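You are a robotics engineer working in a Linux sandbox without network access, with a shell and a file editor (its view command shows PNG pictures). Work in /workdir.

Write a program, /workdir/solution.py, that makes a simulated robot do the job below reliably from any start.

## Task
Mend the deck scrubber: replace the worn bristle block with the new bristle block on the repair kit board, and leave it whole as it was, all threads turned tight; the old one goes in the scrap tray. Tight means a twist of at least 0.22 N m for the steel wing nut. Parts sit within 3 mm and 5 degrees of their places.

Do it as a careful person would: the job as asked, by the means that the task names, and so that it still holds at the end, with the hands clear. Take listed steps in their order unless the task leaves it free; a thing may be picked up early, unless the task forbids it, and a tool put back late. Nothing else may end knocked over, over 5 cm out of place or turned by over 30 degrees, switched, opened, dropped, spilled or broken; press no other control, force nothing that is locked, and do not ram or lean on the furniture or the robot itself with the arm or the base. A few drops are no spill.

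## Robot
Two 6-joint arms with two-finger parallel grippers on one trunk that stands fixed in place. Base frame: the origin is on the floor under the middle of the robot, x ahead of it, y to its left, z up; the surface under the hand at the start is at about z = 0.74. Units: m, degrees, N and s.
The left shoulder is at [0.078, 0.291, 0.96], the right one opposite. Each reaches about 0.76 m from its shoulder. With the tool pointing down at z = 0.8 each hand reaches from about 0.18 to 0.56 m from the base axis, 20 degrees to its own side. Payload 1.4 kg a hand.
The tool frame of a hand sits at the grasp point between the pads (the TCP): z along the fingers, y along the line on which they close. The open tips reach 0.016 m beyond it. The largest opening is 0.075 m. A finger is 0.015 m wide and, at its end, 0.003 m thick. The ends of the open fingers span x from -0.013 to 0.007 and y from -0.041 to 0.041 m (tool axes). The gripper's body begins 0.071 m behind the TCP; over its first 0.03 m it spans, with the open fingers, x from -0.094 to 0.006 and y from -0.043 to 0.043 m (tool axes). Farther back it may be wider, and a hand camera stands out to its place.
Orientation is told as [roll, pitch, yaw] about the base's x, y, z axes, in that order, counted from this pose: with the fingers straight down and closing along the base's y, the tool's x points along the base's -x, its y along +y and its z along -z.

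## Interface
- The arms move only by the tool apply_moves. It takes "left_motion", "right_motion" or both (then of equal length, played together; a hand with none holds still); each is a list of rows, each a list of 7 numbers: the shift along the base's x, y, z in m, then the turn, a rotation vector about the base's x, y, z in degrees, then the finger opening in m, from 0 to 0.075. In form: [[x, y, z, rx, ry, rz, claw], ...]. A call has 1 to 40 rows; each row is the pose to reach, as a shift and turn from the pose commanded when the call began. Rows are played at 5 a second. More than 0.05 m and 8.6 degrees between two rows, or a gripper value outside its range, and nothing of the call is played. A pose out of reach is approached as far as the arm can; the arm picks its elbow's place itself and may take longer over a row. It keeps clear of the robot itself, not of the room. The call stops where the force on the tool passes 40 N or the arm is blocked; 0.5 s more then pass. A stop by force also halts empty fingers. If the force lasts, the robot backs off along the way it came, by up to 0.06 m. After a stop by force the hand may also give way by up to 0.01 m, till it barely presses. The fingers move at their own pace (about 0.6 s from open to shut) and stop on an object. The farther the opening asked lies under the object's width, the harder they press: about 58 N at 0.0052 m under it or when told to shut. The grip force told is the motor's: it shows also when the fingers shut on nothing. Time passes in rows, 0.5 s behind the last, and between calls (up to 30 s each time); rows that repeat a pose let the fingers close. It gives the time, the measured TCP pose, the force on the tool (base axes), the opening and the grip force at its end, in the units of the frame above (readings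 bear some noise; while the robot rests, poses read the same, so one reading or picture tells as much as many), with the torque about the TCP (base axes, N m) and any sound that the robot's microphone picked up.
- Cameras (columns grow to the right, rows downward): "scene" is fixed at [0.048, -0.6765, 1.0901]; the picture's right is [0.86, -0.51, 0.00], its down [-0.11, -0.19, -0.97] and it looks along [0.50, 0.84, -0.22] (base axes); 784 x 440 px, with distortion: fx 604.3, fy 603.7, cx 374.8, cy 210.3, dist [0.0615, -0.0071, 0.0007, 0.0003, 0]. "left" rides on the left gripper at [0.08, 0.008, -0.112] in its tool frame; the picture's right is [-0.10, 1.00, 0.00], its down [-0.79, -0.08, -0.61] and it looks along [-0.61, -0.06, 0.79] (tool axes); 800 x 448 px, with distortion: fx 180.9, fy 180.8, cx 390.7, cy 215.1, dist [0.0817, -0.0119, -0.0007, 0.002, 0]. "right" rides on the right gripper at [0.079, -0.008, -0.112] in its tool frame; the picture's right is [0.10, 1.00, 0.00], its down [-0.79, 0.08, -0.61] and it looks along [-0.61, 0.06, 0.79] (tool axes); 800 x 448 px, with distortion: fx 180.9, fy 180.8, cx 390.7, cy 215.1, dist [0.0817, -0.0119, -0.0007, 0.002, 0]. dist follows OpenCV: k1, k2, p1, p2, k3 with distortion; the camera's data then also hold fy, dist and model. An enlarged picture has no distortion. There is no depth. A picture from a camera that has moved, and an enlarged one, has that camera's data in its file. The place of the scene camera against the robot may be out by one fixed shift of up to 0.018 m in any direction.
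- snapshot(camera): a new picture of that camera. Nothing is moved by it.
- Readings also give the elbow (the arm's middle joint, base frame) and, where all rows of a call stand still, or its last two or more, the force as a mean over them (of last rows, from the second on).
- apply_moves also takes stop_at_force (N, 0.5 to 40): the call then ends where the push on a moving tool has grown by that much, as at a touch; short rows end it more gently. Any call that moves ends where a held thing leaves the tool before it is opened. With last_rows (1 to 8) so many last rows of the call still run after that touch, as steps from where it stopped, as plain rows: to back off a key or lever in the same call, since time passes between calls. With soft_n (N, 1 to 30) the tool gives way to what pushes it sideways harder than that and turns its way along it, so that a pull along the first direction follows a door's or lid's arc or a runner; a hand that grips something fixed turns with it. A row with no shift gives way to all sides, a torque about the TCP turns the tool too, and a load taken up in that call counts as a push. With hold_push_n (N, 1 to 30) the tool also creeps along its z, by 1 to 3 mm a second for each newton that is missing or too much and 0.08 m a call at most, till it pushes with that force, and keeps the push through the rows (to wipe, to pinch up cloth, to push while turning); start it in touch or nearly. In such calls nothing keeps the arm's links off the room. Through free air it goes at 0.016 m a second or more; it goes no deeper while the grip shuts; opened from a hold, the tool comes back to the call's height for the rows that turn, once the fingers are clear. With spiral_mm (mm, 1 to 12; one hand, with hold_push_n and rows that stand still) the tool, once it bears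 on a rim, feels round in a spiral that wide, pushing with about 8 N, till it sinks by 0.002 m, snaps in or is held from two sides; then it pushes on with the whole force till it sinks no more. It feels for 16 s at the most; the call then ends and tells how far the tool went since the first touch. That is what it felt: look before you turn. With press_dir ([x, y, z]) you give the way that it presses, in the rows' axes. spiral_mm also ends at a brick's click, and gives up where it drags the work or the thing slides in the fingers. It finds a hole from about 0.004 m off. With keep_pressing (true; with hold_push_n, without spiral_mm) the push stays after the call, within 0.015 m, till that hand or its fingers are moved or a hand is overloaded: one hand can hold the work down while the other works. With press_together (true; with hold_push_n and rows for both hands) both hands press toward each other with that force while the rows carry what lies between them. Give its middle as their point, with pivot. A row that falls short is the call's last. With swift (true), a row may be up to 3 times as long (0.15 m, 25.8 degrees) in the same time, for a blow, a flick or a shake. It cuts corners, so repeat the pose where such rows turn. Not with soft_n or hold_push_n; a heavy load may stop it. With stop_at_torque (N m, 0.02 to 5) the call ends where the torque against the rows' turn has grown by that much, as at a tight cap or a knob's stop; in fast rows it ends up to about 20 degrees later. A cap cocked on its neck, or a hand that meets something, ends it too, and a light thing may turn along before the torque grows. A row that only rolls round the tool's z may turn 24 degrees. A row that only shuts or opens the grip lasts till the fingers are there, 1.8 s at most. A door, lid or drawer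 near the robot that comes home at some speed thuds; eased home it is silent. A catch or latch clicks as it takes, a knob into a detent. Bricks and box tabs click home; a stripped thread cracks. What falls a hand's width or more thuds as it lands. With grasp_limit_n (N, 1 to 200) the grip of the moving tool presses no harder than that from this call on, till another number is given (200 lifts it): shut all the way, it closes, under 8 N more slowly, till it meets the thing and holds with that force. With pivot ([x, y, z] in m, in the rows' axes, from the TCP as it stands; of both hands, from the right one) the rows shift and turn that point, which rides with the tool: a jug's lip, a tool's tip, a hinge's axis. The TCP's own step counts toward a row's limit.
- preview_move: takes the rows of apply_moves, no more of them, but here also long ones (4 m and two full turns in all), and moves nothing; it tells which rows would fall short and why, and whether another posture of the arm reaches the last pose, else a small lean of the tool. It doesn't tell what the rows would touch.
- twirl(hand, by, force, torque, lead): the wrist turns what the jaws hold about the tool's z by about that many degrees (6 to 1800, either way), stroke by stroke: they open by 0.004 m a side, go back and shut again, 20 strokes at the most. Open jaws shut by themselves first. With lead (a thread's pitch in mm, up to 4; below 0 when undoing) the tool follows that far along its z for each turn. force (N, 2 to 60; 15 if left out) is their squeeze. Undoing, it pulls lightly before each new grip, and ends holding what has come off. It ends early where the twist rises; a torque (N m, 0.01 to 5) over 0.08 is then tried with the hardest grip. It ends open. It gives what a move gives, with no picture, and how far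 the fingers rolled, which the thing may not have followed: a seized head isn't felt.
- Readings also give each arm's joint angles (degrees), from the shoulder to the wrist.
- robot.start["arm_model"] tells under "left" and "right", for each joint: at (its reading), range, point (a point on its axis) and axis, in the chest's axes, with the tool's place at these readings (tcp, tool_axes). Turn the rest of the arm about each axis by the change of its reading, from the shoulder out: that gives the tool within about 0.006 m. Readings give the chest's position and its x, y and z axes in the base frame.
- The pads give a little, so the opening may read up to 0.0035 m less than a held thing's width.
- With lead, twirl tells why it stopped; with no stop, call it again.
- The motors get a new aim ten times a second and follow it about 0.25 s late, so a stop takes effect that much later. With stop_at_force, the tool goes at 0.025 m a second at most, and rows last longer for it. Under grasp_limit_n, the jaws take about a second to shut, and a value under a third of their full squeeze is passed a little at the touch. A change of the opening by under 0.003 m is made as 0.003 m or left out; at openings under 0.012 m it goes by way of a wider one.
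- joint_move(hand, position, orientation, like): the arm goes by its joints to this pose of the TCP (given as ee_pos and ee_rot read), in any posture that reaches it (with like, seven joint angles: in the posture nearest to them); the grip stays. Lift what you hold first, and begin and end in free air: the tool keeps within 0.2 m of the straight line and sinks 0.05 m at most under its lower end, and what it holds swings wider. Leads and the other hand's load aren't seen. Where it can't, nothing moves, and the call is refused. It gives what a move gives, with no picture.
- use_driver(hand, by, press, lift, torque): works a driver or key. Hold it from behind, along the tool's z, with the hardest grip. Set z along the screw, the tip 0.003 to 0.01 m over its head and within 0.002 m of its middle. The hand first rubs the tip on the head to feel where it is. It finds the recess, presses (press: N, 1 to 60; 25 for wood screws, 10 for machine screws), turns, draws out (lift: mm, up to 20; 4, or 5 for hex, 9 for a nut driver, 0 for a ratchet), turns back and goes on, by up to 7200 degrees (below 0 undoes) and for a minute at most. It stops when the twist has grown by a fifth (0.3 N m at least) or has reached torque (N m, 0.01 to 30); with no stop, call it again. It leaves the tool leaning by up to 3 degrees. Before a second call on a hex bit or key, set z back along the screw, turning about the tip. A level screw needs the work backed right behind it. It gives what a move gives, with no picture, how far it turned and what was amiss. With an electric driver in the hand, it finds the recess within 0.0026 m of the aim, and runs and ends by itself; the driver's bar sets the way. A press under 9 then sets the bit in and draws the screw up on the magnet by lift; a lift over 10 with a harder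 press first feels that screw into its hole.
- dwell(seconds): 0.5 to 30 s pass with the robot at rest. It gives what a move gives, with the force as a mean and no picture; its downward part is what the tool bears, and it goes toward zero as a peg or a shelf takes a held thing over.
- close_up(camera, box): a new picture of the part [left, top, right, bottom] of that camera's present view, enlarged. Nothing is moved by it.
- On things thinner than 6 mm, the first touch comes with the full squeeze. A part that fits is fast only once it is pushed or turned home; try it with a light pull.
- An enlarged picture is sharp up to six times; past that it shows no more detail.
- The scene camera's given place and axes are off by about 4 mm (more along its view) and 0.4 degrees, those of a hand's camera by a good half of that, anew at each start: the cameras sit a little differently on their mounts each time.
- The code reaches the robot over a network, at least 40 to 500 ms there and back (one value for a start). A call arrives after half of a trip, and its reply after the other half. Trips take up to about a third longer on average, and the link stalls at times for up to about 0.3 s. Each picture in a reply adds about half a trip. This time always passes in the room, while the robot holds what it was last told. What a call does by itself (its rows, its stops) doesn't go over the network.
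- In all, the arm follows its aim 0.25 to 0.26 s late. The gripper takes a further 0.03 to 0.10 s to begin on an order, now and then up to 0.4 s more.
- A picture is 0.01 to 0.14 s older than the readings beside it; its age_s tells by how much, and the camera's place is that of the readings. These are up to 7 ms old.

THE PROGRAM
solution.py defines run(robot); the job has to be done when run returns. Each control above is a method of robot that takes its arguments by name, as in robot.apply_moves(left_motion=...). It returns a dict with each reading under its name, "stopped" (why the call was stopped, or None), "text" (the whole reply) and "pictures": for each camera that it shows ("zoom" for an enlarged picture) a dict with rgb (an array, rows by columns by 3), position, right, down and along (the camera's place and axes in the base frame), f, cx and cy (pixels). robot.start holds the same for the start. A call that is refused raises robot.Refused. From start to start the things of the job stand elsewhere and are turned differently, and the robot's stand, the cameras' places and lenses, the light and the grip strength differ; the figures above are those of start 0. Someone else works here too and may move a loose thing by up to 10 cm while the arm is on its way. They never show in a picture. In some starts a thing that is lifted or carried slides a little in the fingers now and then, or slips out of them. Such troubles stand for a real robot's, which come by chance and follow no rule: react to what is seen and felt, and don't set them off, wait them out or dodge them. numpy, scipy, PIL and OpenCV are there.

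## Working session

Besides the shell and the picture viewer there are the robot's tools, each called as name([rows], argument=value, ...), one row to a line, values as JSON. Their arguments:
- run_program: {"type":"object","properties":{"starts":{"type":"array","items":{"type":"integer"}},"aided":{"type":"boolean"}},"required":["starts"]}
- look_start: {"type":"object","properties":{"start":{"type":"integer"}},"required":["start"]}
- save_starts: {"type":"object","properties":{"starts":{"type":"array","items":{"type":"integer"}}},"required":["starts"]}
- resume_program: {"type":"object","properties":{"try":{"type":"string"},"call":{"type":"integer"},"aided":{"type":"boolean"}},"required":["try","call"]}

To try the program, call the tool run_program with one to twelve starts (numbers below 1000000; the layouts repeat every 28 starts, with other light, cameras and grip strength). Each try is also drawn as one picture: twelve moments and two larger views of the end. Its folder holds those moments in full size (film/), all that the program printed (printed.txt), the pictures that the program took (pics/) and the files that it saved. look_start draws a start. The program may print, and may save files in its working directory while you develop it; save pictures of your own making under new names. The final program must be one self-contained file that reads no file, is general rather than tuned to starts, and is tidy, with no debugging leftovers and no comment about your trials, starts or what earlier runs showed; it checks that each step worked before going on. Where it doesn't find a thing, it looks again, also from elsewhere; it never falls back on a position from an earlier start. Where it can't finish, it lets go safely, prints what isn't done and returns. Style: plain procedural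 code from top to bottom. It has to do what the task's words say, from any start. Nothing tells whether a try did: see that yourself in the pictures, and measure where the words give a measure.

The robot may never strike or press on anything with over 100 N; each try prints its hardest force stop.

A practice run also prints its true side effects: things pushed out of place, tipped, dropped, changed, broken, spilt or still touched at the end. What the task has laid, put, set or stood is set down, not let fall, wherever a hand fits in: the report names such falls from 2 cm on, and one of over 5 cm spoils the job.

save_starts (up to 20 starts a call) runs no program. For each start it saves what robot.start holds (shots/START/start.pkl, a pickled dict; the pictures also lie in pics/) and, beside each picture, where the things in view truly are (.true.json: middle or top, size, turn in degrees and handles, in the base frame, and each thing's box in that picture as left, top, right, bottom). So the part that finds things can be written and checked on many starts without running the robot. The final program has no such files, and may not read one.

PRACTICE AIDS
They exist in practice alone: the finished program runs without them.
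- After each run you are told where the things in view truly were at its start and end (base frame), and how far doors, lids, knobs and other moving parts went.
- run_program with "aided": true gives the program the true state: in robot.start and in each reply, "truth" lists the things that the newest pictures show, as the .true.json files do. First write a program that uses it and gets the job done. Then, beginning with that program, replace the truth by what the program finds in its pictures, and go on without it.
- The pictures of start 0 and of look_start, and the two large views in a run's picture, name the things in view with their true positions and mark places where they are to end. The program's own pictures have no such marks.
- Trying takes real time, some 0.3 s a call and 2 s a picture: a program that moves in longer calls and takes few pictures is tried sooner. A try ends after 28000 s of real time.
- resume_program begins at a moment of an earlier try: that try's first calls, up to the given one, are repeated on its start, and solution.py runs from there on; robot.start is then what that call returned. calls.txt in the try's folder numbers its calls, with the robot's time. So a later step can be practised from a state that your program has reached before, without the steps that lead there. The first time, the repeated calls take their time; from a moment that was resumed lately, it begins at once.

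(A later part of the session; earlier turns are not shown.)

run_program(starts=[90025,90026,90027,90028,90029,90030,90031,90032,90033,90034,90035,90036])

```text
start 90025: the program ran to its end; ended at 1059 s after 701 calls; force stops 0; side effects: none; picture: runs/054_start90025/film.png
truly, at the start (base frame, m): bristle block middle [0.407, 0.101, 0.787], turned -45.0 degrees; bristle block middle [0.447, 0.062, 0.787], turned -45.0 degrees; bristle block middle [0.581, -0.135, 0.775], turned -85.0 degrees; bristle block middle [0.526, -0.017, 0.787], turned -45.0 degrees; clamp bar middle [0.443, 0.018, 0.772], turned -45.0 degrees; steel wing nut middle [0.443, 0.018, 0.788], turned -45.0 degrees; worn bristle block middle [0.486, 0.022, 0.778], turned -45.0 degrees; scrap top [0.297, 0.205, 0.753], turned -45.0 degrees; scrap tray middle [0.297, 0.205, 0.763], turned -45.0 degrees; scrubber holder middle [0.458, 0.033, 0.769], turned -45.0 degrees; repair kit board middle [0.453, 0.028, 0.747], turned -45.0 degrees
truly, at the end (base frame, m): bristle block middle [0.407, 0.102, 0.787], turned -45.0 degrees; bristle block middle [0.446, 0.063, 0.787], turned -46.0 degrees; bristle block middle [0.486, 0.022, 0.787], turned -45.0 degrees; bristle block middle [0.525, -0.017, 0.787], turned -45.0 degrees; clamp bar middle [0.443, 0.019, 0.772], turned -45.0 degrees; steel wing nut middle [0.442, 0.019, 0.788], turned 57.0 degrees; worn bristle block middle [0.301, 0.205, 0.77], turned -45.0 degrees; scrap top [0.297, 0.205, 0.753], turned -45.0 degrees; scrap tray middle [0.297, 0.205, 0.763], turned -45.0 degrees; scrubber holder middle [0.457, 0.034, 0.769], turned -45.0 degrees; repair kit board middle [0.452, 0.028, 0.747], turned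 -45.0 degrees
The wing nut is tight: it withstands 0.58 N m.

start 90026: the program ran to its end; ended at 1172 s after 760 calls; force stops 0; side effects: none; picture: runs/054_start90026/film.png
truly, at the start (base frame, m): bristle block middle [0.51, 0.134, 0.787], turned -90.0 degrees; bristle block middle [0.51, 0.078, 0.787], turned -90.0 degrees; bristle block middle [0.569, -0.179, 0.775], turned 136.0 degrees; bristle block middle [0.51, -0.034, 0.787], turned -90.0 degrees; clamp bar middle [0.476, 0.05, 0.772], turned -90.0 degrees; steel wing nut middle [0.476, 0.05, 0.788], turned -90.0 degrees; worn bristle block middle [0.51, 0.022, 0.778], turned -90.0 degrees; scrap top [0.505, 0.285, 0.753], turned -90.0 degrees; scrap tray middle [0.505, 0.285, 0.763], turned -90.0 degrees; scrubber holder middle [0.497, 0.05, 0.769], turned -90.0 degrees; repair kit board middle [0.49, 0.05, 0.747], turned -90.0 degrees
truly, at the end (base frame, m): bristle block middle [0.51, 0.135, 0.787], turned -90.0 degrees; bristle block middle [0.51, 0.079, 0.787], turned -91.0 degrees; bristle block middle [0.51, 0.022, 0.787], turned -90.0 degrees; bristle block middle [0.509, -0.034, 0.787], turned -90.0 degrees; clamp bar middle [0.476, 0.05, 0.772], turned -90.0 degrees; steel wing nut middle [0.476, 0.051, 0.788], turned 8.0 degrees; worn bristle block middle [0.505, 0.282, 0.77], turned -90.0 degrees; scrap top [0.505, 0.285, 0.753], turned -90.0 degrees; scrap tray middle [0.505, 0.285, 0.763], turned -90.0 degrees; blue work t-shirt middle [0.457, -0.553, 0.784], its own corners (two of the hem, then the upper outer ends) [[0.466, -0.647, 0.743], [0.439, -0.543, 0.742], [0.586, -0.634, 0.752], [0.398, -0.622, 0.741]], the middle of its top edge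 [0.49, -0.443, 0.745], 12% lying open; scrubber holder middle [0.498, 0.05, 0.769], turned -91.0 degrees; repair kit board middle [0.49, 0.05, 0.747], turned -90.0 degrees
The wing nut is tight: it withstands 0.57 N m.

start 90027: the program ran to its end; ended at 1164 s after 741 calls; force stops 0; side effects: none; picture: runs/054_start90027/film.png
truly, at the start (base frame, m): bristle block middle [0.51, 0.134, 0.787], turned -90.0 degrees; bristle block middle [0.51, 0.078, 0.787], turned -90.0 degrees; bristle block middle [0.554, -0.145, 0.775], turned 52.0 degrees; bristle block middle [0.51, -0.034, 0.787], turned -90.0 degrees; clamp bar middle [0.476, 0.05, 0.772], turned -90.0 degrees; steel wing nut middle [0.476, 0.05, 0.788], turned -90.0 degrees; worn bristle block middle [0.51, 0.022, 0.778], turned -90.0 degrees; scrap top [0.505, 0.285, 0.753], turned -90.0 degrees; blue work t-shirt middle [0.457, -0.553, 0.784], its own corners (two of the hem, then the upper outer ends) [[0.466, -0.647, 0.743], [0.439, -0.543, 0.742], [0.586, -0.634, 0.752], [0.398, -0.622, 0.741]], the middle of its top edge [0.49, -0.443, 0.745], 12% lying open; scrubber holder middle [0.497, 0.05, 0.769], turned -90.0 degrees; repair kit board middle [0.49, 0.05, 0.747], turned -90.0 degrees; scrap tray middle [0.505, 0.285, 0.763], turned -90.0 degrees
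truly, at the end (base frame, m): bristle block middle [0.51, 0.134, 0.787], turned -91.0 degrees; bristle block middle [0.51, 0.079, 0.787], turned -91.0 degrees; bristle block middle [0.51, 0.022, 0.787], turned -90.0 degrees; bristle block middle [0.509, -0.034, 0.787], turned -90.0 degrees; clamp bar middle [0.477, 0.05, 0.772], turned -90.0 degrees; steel wing nut middle [0.476, 0.051, 0.788], turned 10.0 degrees; worn bristle block middle [0.508, 0.286, 0.77], turned -86.0 degrees; scrap top [0.505, 0.285, 0.753], turned -90.0 degrees; scrap tray middle [0.505, 0.285, 0.763], turned -90.0 degrees; blue work t-shirt middle [0.457, -0.553, 0.784], its own corners (two of the hem, then the upper outer ends) [[0.466, -0.647, 0.743], [0.439, -0.543, 0.742], [0.586, -0.634, 0.752], [0.398, -0.622, 0.741]], the middle of its top edge [0.49, -0.443, 0.745], 12% lying open; scrubber holder middle [0.497, 0.05, 0.769], turned -90.0 degrees; repair kit board middle [0.49, 0.05, 0.747], turned -90.0 degrees
The wing nut is tight: it withstands 0.65 N m.

start 90028: the program ran to its end; ended at 1070 s after 720 calls; force stops 0; side effects: none; picture: runs/054_start90028/film.png
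truly, at the start (base frame, m): bristle block middle [0.51, 0.134, 0.787], turned -90.0 degrees; bristle block middle [0.51, 0.078, 0.787], turned -90.0 degrees; bristle block middle [0.551, -0.14, 0.775], turned -78.0 degrees; bristle block middle [0.51, -0.034, 0.787], turned -90.0 degrees; clamp bar middle [0.476, 0.05, 0.772], turned -90.0 degrees; steel wing nut middle [0.476, 0.05, 0.788], turned -90.0 degrees; worn bristle block middle [0.51, 0.022, 0.778], turned -90.0 degrees; scrap top [0.505, 0.285, 0.753], turned -90.0 degrees; scrap tray middle [0.505, 0.285, 0.763], turned -90.0 degrees; scrubber holder middle [0.497, 0.05, 0.769], turned -90.0 degrees; repair kit board middle [0.49, 0.05, 0.747], turned -90.0 degrees
truly, at the end (base frame, m): bristle block middle [0.51, 0.134, 0.787], turned -91.0 degrees; bristle block middle [0.51, 0.079, 0.787], turned -91.0 degrees; bristle block middle [0.509, 0.022, 0.787], turned -90.0 degrees; bristle block middle [0.509, -0.033, 0.787], turned -90.0 degrees; clamp bar middle [0.476, 0.05, 0.772], turned -90.0 degrees; steel wing nut middle [0.476, 0.051, 0.788], turned 7.0 degrees; worn bristle block middle [0.508, 0.288, 0.77], turned -87.0 degrees; scrap top [0.505, 0.285, 0.753], turned -90.0 degrees; scrap tray middle [0.505, 0.285, 0.763], turned -90.0 degrees; blue work t-shirt middle [0.457, -0.553, 0.784], its own corners (two of the hem, then the upper outer ends) [[0.466, -0.647, 0.743], [0.439, -0.543, 0.742], [0.586, -0.634, 0.752], [0.398, -0.622, 0.741]], the middle of its top edge [0.49, -0.443, 0.745], 12% lying open; scrubber holder middle [0.498, 0.051, 0.769], turned -90.0 degrees; repair kit board middle [0.49, 0.05, 0.747], turned -90.0 degrees
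Taking up the step again, because the new block is not where it was.
The wing nut is tight: it withstands 0.59 N m.

start 90029: the program ran to its end; ended at 1075 s after 744 calls; force stops 0; side effects: none; picture: runs/054_start90029/film.png
truly, at the start (base frame, m): bristle block middle [0.407, 0.101, 0.787], turned -45.0 degrees; bristle block middle [0.447, 0.062, 0.787], turned -45.0 degrees; bristle block middle [0.571, -0.132, 0.775], turned -157.0 degrees; bristle block middle [0.526, -0.017, 0.787], turned -45.0 degrees; clamp bar middle [0.443, 0.018, 0.772], turned -45.0 degrees; steel wing nut middle [0.443, 0.018, 0.788], turned -45.0 degrees; worn bristle block middle [0.486, 0.022, 0.778], turned -45.0 degrees; scrap top [0.297, 0.205, 0.753], turned -45.0 degrees; scrap tray middle [0.297, 0.205, 0.763], turned -45.0 degrees; scrubber holder middle [0.458, 0.033, 0.769], turned -45.0 degrees; repair kit board middle [0.453, 0.028, 0.747], turned -45.0 degrees
truly, at the end (base frame, m): bristle block middle [0.407, 0.102, 0.787], turned -45.0 degrees; bristle block middle [0.446, 0.062, 0.787], turned -46.0 degrees; bristle block middle [0.486, 0.021, 0.787], turned -45.0 degrees; bristle block middle [0.525, -0.018, 0.787], turned -45.0 degrees; clamp bar middle [0.443, 0.017, 0.772], turned -46.0 degrees; steel wing nut middle [0.442, 0.018, 0.788], turned 46.0 degrees; worn bristle block middle [0.296, 0.198, 0.77], turned -46.0 degrees; scrap top [0.297, 0.205, 0.753], turned -45.0 degrees; scrap tray middle [0.297, 0.205, 0.763], turned -45.0 degrees; scrubber holder middle [0.458, 0.033, 0.769], turned -45.0 degrees; repair kit board middle [0.452, 0.028, 0.747], turned -45.0 degrees
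The wing nut is tight: it withstands 0.57 N m.

start 90030: the program ran to its end; ended at 1151 s after 779 calls; force stops 0; side effects: none; picture: runs/054_start90030/film.png
truly, at the start (base frame, m): bristle block middle [0.51, 0.134, 0.787], turned -90.0 degrees; bristle block middle [0.51, 0.078, 0.787], turned -90.0 degrees; bristle block middle [0.567, -0.22, 0.775], turned 95.0 degrees; bristle block middle [0.51, -0.034, 0.787], turned -90.0 degrees; clamp bar middle [0.476, 0.05, 0.772], turned -90.0 degrees; steel wing nut middle [0.476, 0.05, 0.788], turned -90.0 degrees; worn bristle block middle [0.51, 0.022, 0.778], turned -90.0 degrees; scrap top [0.505, 0.285, 0.753], turned -90.0 degrees; scrap tray middle [0.505, 0.285, 0.763], turned -90.0 degrees; scrubber holder middle [0.497, 0.05, 0.769], turned -90.0 degrees; repair kit board middle [0.49, 0.05, 0.747], turned -90.0 degrees
truly, at the end (base frame, m): bristle block middle [0.51, 0.134, 0.787], turned -90.0 degrees; bristle block middle [0.51, 0.079, 0.787], turned -91.0 degrees; bristle block middle [0.509, 0.021, 0.787], turned -90.0 degrees; bristle block middle [0.509, -0.034, 0.787], turned -90.0 degrees; clamp bar middle [0.476, 0.049, 0.772], turned -90.0 degrees; steel wing nut middle [0.476, 0.05, 0.788], turned 9.0 degrees; worn bristle block middle [0.506, 0.29, 0.77], turned -86.0 degrees; scrap top [0.505, 0.285, 0.753], turned -90.0 degrees; scrap tray middle [0.505, 0.285, 0.763], turned -90.0 degrees; blue work t-shirt middle [0.457, -0.553, 0.784], its own corners (two of the hem, then the upper outer ends) [[0.466, -0.647, 0.743], [0.439, -0.543, 0.742], [0.586, -0.634, 0.752], [0.398, -0.622, 0.741]], the middle of its top edge [0.49, -0.443,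 0.745], 12% lying open; scrubber holder middle [0.497, 0.05, 0.769], turned -91.0 degrees; repair kit board middle [0.49, 0.05, 0.747], turned -90.0 degrees
The wing nut is tight: it withstands 0.57 N m.

start 90031: the program ran to its end; ended at 1343 s after 787 calls; force stops 0; side effects: none; picture: runs/054_start90031/film.png
truly, at the start (base frame, m): bristle block middle [0.407, 0.101, 0.787], turned -45.0 degrees; bristle block middle [0.447, 0.062, 0.787], turned -45.0 degrees; bristle block middle [0.643, -0.168, 0.775], turned -67.0 degrees; bristle block middle [0.526, -0.017, 0.787], turned -45.0 degrees; clamp bar middle [0.443, 0.018, 0.772], turned -45.0 degrees; steel wing nut middle [0.443, 0.018, 0.788], turned -45.0 degrees; worn bristle block middle [0.486, 0.022, 0.778], turned -45.0 degrees; scrap top [0.297, 0.205, 0.753], turned -45.0 degrees; scrap tray middle [0.297, 0.205, 0.763], turned -45.0 degrees; scrubber holder middle [0.458, 0.033, 0.769], turned -45.0 degrees; repair kit board middle [0.453, 0.028, 0.747], turned -45.0 degrees
truly, at the end (base frame, m): bristle block middle [0.407, 0.103, 0.787], turned -45.0 degrees; bristle block middle [0.446, 0.063, 0.787], turned -46.0 degrees; bristle block middle [0.486, 0.022, 0.787], turned -46.0 degrees; bristle block middle [0.525, -0.017, 0.787], turned -45.0 degrees; clamp bar middle [0.443, 0.018, 0.772], turned -46.0 degrees; steel wing nut middle [0.442, 0.019, 0.788], turned 51.0 degrees; worn bristle block middle [0.297, 0.203, 0.77], turned -45.0 degrees; scrap top [0.297, 0.205, 0.753], turned -45.0 degrees; scrap tray middle [0.297, 0.205, 0.763], turned -45.0 degrees; scrubber holder middle [0.457, 0.034, 0.769], turned -46.0 degrees; repair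 kit board middle [0.453, 0.028, 0.747], turned -45.0 degrees
Taking up the step again, because the new block jams in the slot.
The wing nut is tight: it withstands 0.65 N m.

start 90032: the program ran to its end; ended at 1269 s after 755 calls; force stops 0; side effects: none; picture: runs/054_start90032/film.png
truly, at the start (base frame, m): bristle block middle [0.51, 0.134, 0.787], turned -90.0 degrees; bristle block middle [0.51, 0.078, 0.787], turned -90.0 degrees; bristle block middle [0.518, -0.201, 0.775], turned 115.0 degrees; bristle block middle [0.51, -0.034, 0.787], turned -90.0 degrees; clamp bar middle [0.476, 0.05, 0.772], turned -90.0 degrees; steel wing nut middle [0.476, 0.05, 0.788], turned -90.0 degrees; worn bristle block middle [0.51, 0.022, 0.778], turned -90.0 degrees; scrap top [0.505, 0.285, 0.753], turned -90.0 degrees; blue work t-shirt middle [0.457, -0.553, 0.784], its own corners (two of the hem, then the upper outer ends) [[0.466, -0.647, 0.743], [0.439, -0.543, 0.742], [0.586, -0.634, 0.752], [0.398, -0.622, 0.741]], the middle of its top edge [0.49, -0.443, 0.745], 12% lying open; scrubber holder middle [0.497, 0.05, 0.769], turned -90.0 degrees; scrap tray middle [0.505, 0.285, 0.763], turned -90.0 degrees; repair kit board middle [0.49, 0.05, 0.747], turned -90.0 degrees
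truly, at the end (base frame, m): bristle block middle [0.511, 0.134, 0.787], turned -90.0 degrees; bristle block middle [0.51, 0.079, 0.787], turned -91.0 degrees; bristle block middle [0.51, 0.021, 0.787], turned -91.0 degrees; bristle block middle [0.509, -0.033, 0.787], turned -91.0 degrees; clamp bar middle [0.476, 0.05, 0.772], turned -90.0 degrees; steel wing nut middle [0.476, 0.05, 0.788], turned 12.0 degrees; worn bristle block middle [0.505, 0.286, 0.77], turned -87.0 degrees; scrap top [0.506, 0.285, 0.753], turned -90.0 degrees; scrap tray middle [0.506, 0.285, 0.763], turned -90.0 degrees; blue work t-shirt middle [0.457, -0.553, 0.784], its own corners (two of the hem, then the upper outer ends) [[0.466, -0.647, 0.743], [0.439, -0.543, 0.742], [0.586, -0.634, 0.752], [0.398, -0.622, 0.741]], the middle of its top edge [0.49, -0.443, 0.745], 12% lying open; scrubber holder middle [0.498, 0.05, 0.769], turned -91.0 degrees; repair kit board middle [0.49, 0.05, 0.747], turned -90.0 degrees
The wing nut is tight: it withstands 0.61 N m.

start 90033: the program ran to its end; ended at 1278 s after 726 calls; force stops 0; side effects: none; picture: runs/054_start90033/film.png
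truly, at the start (base frame, m): bristle block middle [0.51, 0.134, 0.787], turned -90.0 degrees; bristle block middle [0.51, 0.078, 0.787], turned -90.0 degrees; bristle block middle [0.586, -0.182, 0.775], turned 124.0 degrees; bristle block middle [0.51, -0.034, 0.787], turned -90.0 degrees; clamp bar middle [0.476, 0.05, 0.772], turned -90.0 degrees; steel wing nut middle [0.476, 0.05, 0.788], turned -90.0 degrees; worn bristle block middle [0.51, 0.022, 0.778], turned -90.0 degrees; scrap top [0.505, 0.285, 0.753], turned -90.0 degrees; scrubber holder middle [0.497, 0.05, 0.769], turned -90.0 degrees; repair kit board middle [0.49, 0.05, 0.747], turned -90.0 degrees; blue work t-shirt middle [0.457, -0.553, 0.784], its own corners (two of the hem, then the upper outer ends) [[0.466, -0.647, 0.743], [0.439, -0.543, 0.742], [0.586, -0.634, 0.752], [0.398, -0.622, 0.741]], the middle of its top edge [0.49, -0.443, 0.745], 12% lying open; scrap tray middle [0.505, 0.285, 0.763], turned -90.0 degrees
truly, at the end (base frame, m): bristle block middle [0.51, 0.133, 0.787], turned -90.0 degrees; bristle block middle [0.51, 0.078, 0.787], turned -91.0 degrees; bristle block middle [0.51, 0.021, 0.787], turned -90.0 degrees; bristle block middle [0.509, -0.034, 0.787], turned -90.0 degrees; clamp bar middle [0.475, 0.048, 0.772], turned -90.0 degrees; steel wing nut middle [0.476, 0.049, 0.788], turned -16.0 degrees; worn bristle block middle [0.507, 0.285, 0.77], turned -87.0 degrees; scrap top [0.505, 0.285, 0.753], turned -90.0 degrees; scrap tray middle [0.505, 0.285, 0.763], turned -90.0 degrees; blue work t-shirt middle [0.457, -0.553, 0.784], its own corners (two of the hem, then the upper outer ends) [[0.466, -0.647, 0.743], [0.439, -0.543, 0.742], [0.586,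 -0.634, 0.752], [0.398, -0.622, 0.741]], the middle of its top edge [0.49, -0.443, 0.745], 12% lying open; scrubber holder middle [0.498, 0.049, 0.769], turned -90.0 degrees; repair kit board middle [0.49, 0.05, 0.747], turned -90.0 degrees
The wing nut is tight: it withstands 0.69 N m.

start 90034: the program ran to its end; ended at 1186 s after 743 calls; force stops 0; side effects: none; picture: runs/054_start90034/film.png
truly, at the start (base frame, m): bristle block middle [0.51, 0.134, 0.787], turned -90.0 degrees; bristle block middle [0.51, 0.078, 0.787], turned -90.0 degrees; bristle block middle [0.559, -0.199, 0.775], turned 172.0 degrees; bristle block middle [0.51, -0.034, 0.787], turned -90.0 degrees; clamp bar middle [0.476, 0.05, 0.772], turned -90.0 degrees; steel wing nut middle [0.476, 0.05, 0.788], turned -90.0 degrees; worn bristle block middle [0.51, 0.022, 0.778], turned -90.0 degrees; scrap top [0.505, 0.285, 0.753], turned -90.0 degrees; scrubber holder middle [0.497, 0.05, 0.769], turned -90.0 degrees; repair kit board middle [0.49, 0.05, 0.747], turned -90.0 degrees; scrap tray middle [0.505, 0.285, 0.763], turned -90.0 degrees
truly, at the end (base frame, m): bristle block middle [0.51, 0.135, 0.787], turned -90.0 degrees; bristle block middle [0.509, 0.079, 0.787], turned -91.0 degrees; bristle block middle [0.509, 0.022, 0.787], turned -90.0 degrees; bristle block middle [0.509, -0.033, 0.787], turned -91.0 degrees; clamp bar middle [0.475, 0.05, 0.772], turned -90.0 degrees; steel wing nut middle [0.476, 0.051, 0.788], turned 7.0 degrees; worn bristle block middle [0.504, 0.284, 0.77], turned -90.0 degrees; scrap top [0.505, 0.285, 0.753], turned -90.0 degrees; scrap tray middle [0.505, 0.285, 0.763], turned -90.0 degrees; blue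 work t-shirt middle [0.457, -0.553, 0.784], its own corners (two of the hem, then the upper outer ends) [[0.466, -0.647, 0.743], [0.439, -0.543, 0.742], [0.586, -0.634, 0.752], [0.398, -0.622, 0.741]], the middle of its top edge [0.49, -0.443, 0.745], 12% lying open; scrubber holder middle [0.497, 0.051, 0.769], turned -91.0 degrees; repair kit board middle [0.49, 0.05, 0.747], turned -90.0 degrees
The wing nut is tight: it withstands 0.63 N m.

start 90035: the program ran to its end; ended at 1158 s after 743 calls; force stops 0; side effects: none; picture: runs/054_start90035/film.png
truly, at the start (base frame, m): bristle block middle [0.51, 0.134, 0.787], turned -90.0 degrees; bristle block middle [0.51, 0.078, 0.787], turned -90.0 degrees; bristle block middle [0.589, -0.181, 0.775], turned 32.0 degrees; bristle block middle [0.51, -0.034, 0.787], turned -90.0 degrees; clamp bar middle [0.476, 0.05, 0.772], turned -90.0 degrees; steel wing nut middle [0.476, 0.05, 0.788], turned -90.0 degrees; worn bristle block middle [0.51, 0.022, 0.778], turned -90.0 degrees; scrap top [0.505, 0.285, 0.753], turned -90.0 degrees; scrubber holder middle [0.497, 0.05, 0.769], turned -90.0 degrees; repair kit board middle [0.49, 0.05, 0.747], turned -90.0 degrees; scrap tray middle [0.505, 0.285, 0.763], turned -90.0 degrees
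truly, at the end (base frame, m): bristle block middle [0.51, 0.134, 0.787], turned -90.0 degrees; bristle block middle [0.509, 0.078, 0.787], turned -91.0 degrees; bristle block middle [0.509, 0.021, 0.787], turned -90.0 degrees; bristle block middle [0.509, -0.034, 0.787], turned -90.0 degrees; clamp bar middle [0.475, 0.049, 0.772], turned -90.0 degrees; steel wing nut middle [0.475, 0.05, 0.788], turned 11.0 degrees; worn bristle block middle [0.506, 0.286, 0.77], turned -87.0 degrees; scrap top [0.505, 0.285, 0.753], turned -90.0 degrees; scrap tray middle [0.505, 0.285, 0.763], turned -90.0 degrees; blue work t-shirt middle [0.457, -0.553, 0.784], its own corners (two of the hem, then the upper outer ends) [[0.466, -0.647, 0.743], [0.439, -0.543, 0.742], [0.586, -0.634, 0.752], [0.398, -0.622, 0.741]], the middle of its top edge [0.49, -0.443, 0.745], 12% lying open; scrubber holder middle [0.497, 0.05, 0.769], turned -90.0 degrees; repair kit board middle [0.489, 0.05, 0.747], turned -90.0 degrees
The wing nut is tight: it withstands 0.52 N m.

start 90036: the program ran to its end; ended at 1207 s after 794 calls; force stops 0; side effects: none; picture: runs/054_start90036/film.png
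truly, at the start (base frame, m): bristle block middle [0.51, 0.134, 0.787], turned -90.0 degrees; bristle block middle [0.51, 0.078, 0.787], turned -90.0 degrees; bristle block middle [0.566, -0.185, 0.775], turned 51.0 degrees; bristle block middle [0.51, -0.034, 0.787], turned -90.0 degrees; clamp bar middle [0.476, 0.05, 0.772], turned -90.0 degrees; steel wing nut middle [0.476, 0.05, 0.788], turned -90.0 degrees; worn bristle block middle [0.51, 0.022, 0.778], turned -90.0 degrees; scrap top [0.505, 0.285, 0.753], turned -90.0 degrees; scrubber holder middle [0.497, 0.05, 0.769], turned -90.0 degrees; repair kit board middle [0.49, 0.05, 0.747], turned -90.0 degrees; scrap tray middle [0.505, 0.285, 0.763], turned -90.0 degrees
truly, at the end (base frame, m): bristle block middle [0.511, 0.134, 0.787], turned -91.0 degrees; bristle block middle [0.51, 0.079, 0.787], turned -91.0 degrees; bristle block middle [0.51, 0.021, 0.787], turned -90.0 degrees; bristle block middle [0.51, -0.034, 0.787], turned -91.0 degrees; clamp bar middle [0.477, 0.05, 0.772], turned -91.0 degrees; steel wing nut middle [0.477, 0.05, 0.788], turned 10.0 degrees; worn bristle block middle [0.508, 0.285, 0.77], turned -89.0 degrees; scrap top [0.506, 0.285, 0.753], turned -90.0 degrees; scrap tray middle [0.506, 0.285, 0.763], turned -90.0 degrees; blue work t-shirt middle [0.457, -0.553, 0.784], its own corners (two of the hem, then the upper outer ends) [[0.466, -0.647, 0.743], [0.439, -0.543, 0.742], [0.586, -0.634, 0.752], [0.398, -0.622, 0.741]], the middle of its top edge [0.49, -0.443, 0.745], 12% lying open; scrubber holder middle [0.498, 0.05, 0.769], turned -90.0 degrees; repair kit board middle [0.491, 0.05, 0.747], turned -90.0 degrees
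Taking up the step again, because the clamp bar slipped out of the fingers.
The wing nut is tight: it withstands 0.61 N m.
```

View /workdir/runs/054_start90036/film.png

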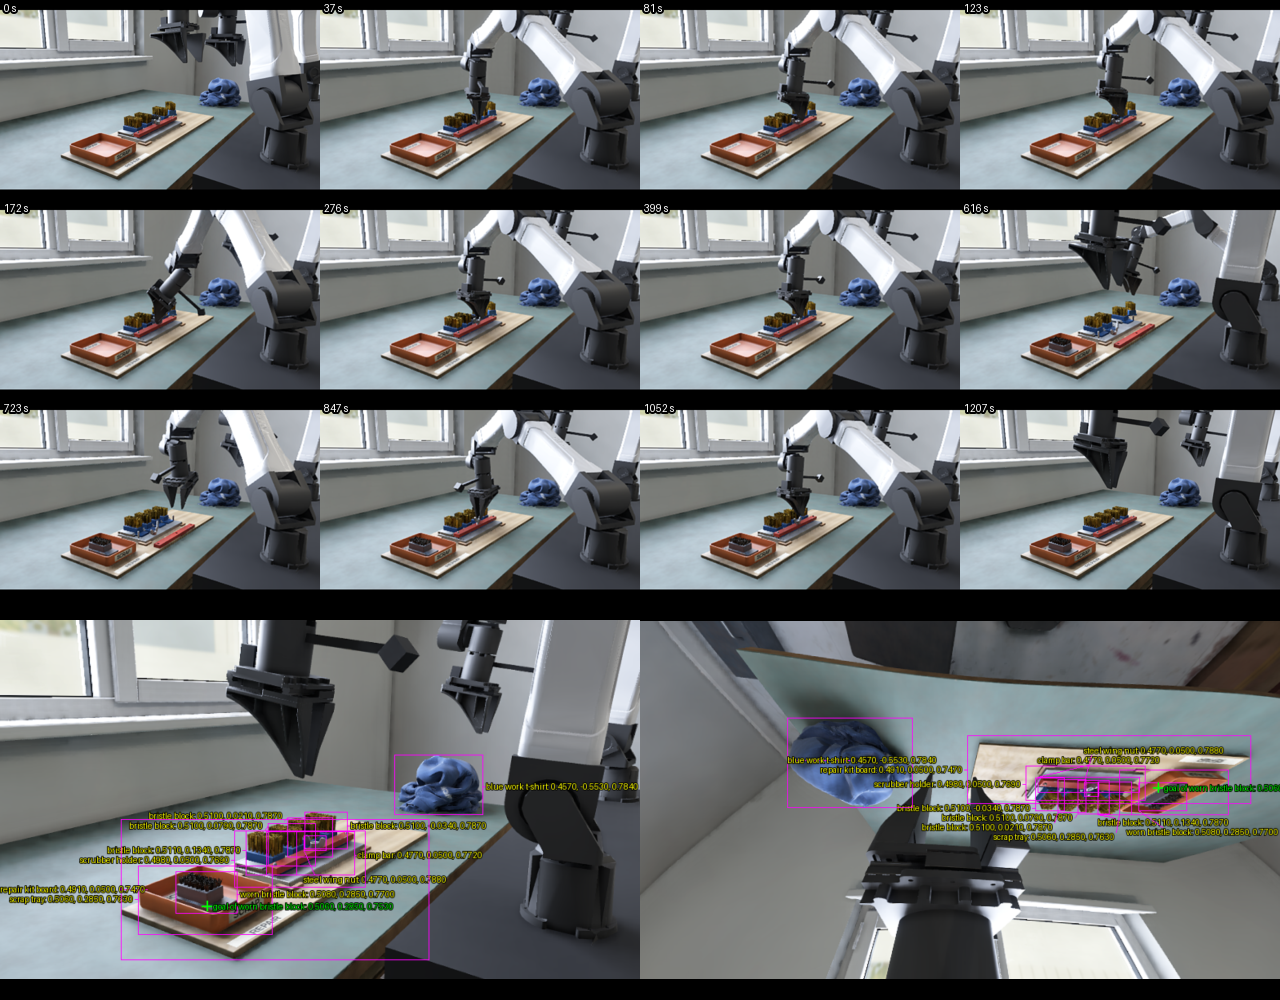

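```bash
cd /workdir/runs; cp /workdir/solution.py /workdir/dev/final_054.py; ls 054_start90031 054_start90031/film | head -30; grep -n -iE "stop|thud|click|sound" 054_start90036/calls.txt | grep -v torque | head; grep -n -iE "stopped|thud|click|sound" 054_start90031/calls.txt | grep -v torque | head; sed -n 1,3p 054_start90031/calls.txt | cut -c1-200; for r in 054_start90031 054_start90033 054_start90036; do ls $r/pics/*zoom.png | tail -1; done
```

```text
054_start90031:
calls.txt
film
film.png
pics
printed.txt
solution.py

054_start90031/film:
00_0s.png
01_45s.png
02_83s.png
03_140s.png
04_198s.png
05_324s.png
06_463s.png
07_670s.png
08_787s.png
09_970s.png
10_1137s.png
11_1343s.png
1 2.0 s apply_moves
2 4.2 s apply_moves
3 5.6 s apply_moves
054_start90031/pics/816_zoom.png
054_start90033/pics/758_zoom.png
054_start90036/pics/825_zoom.png
```

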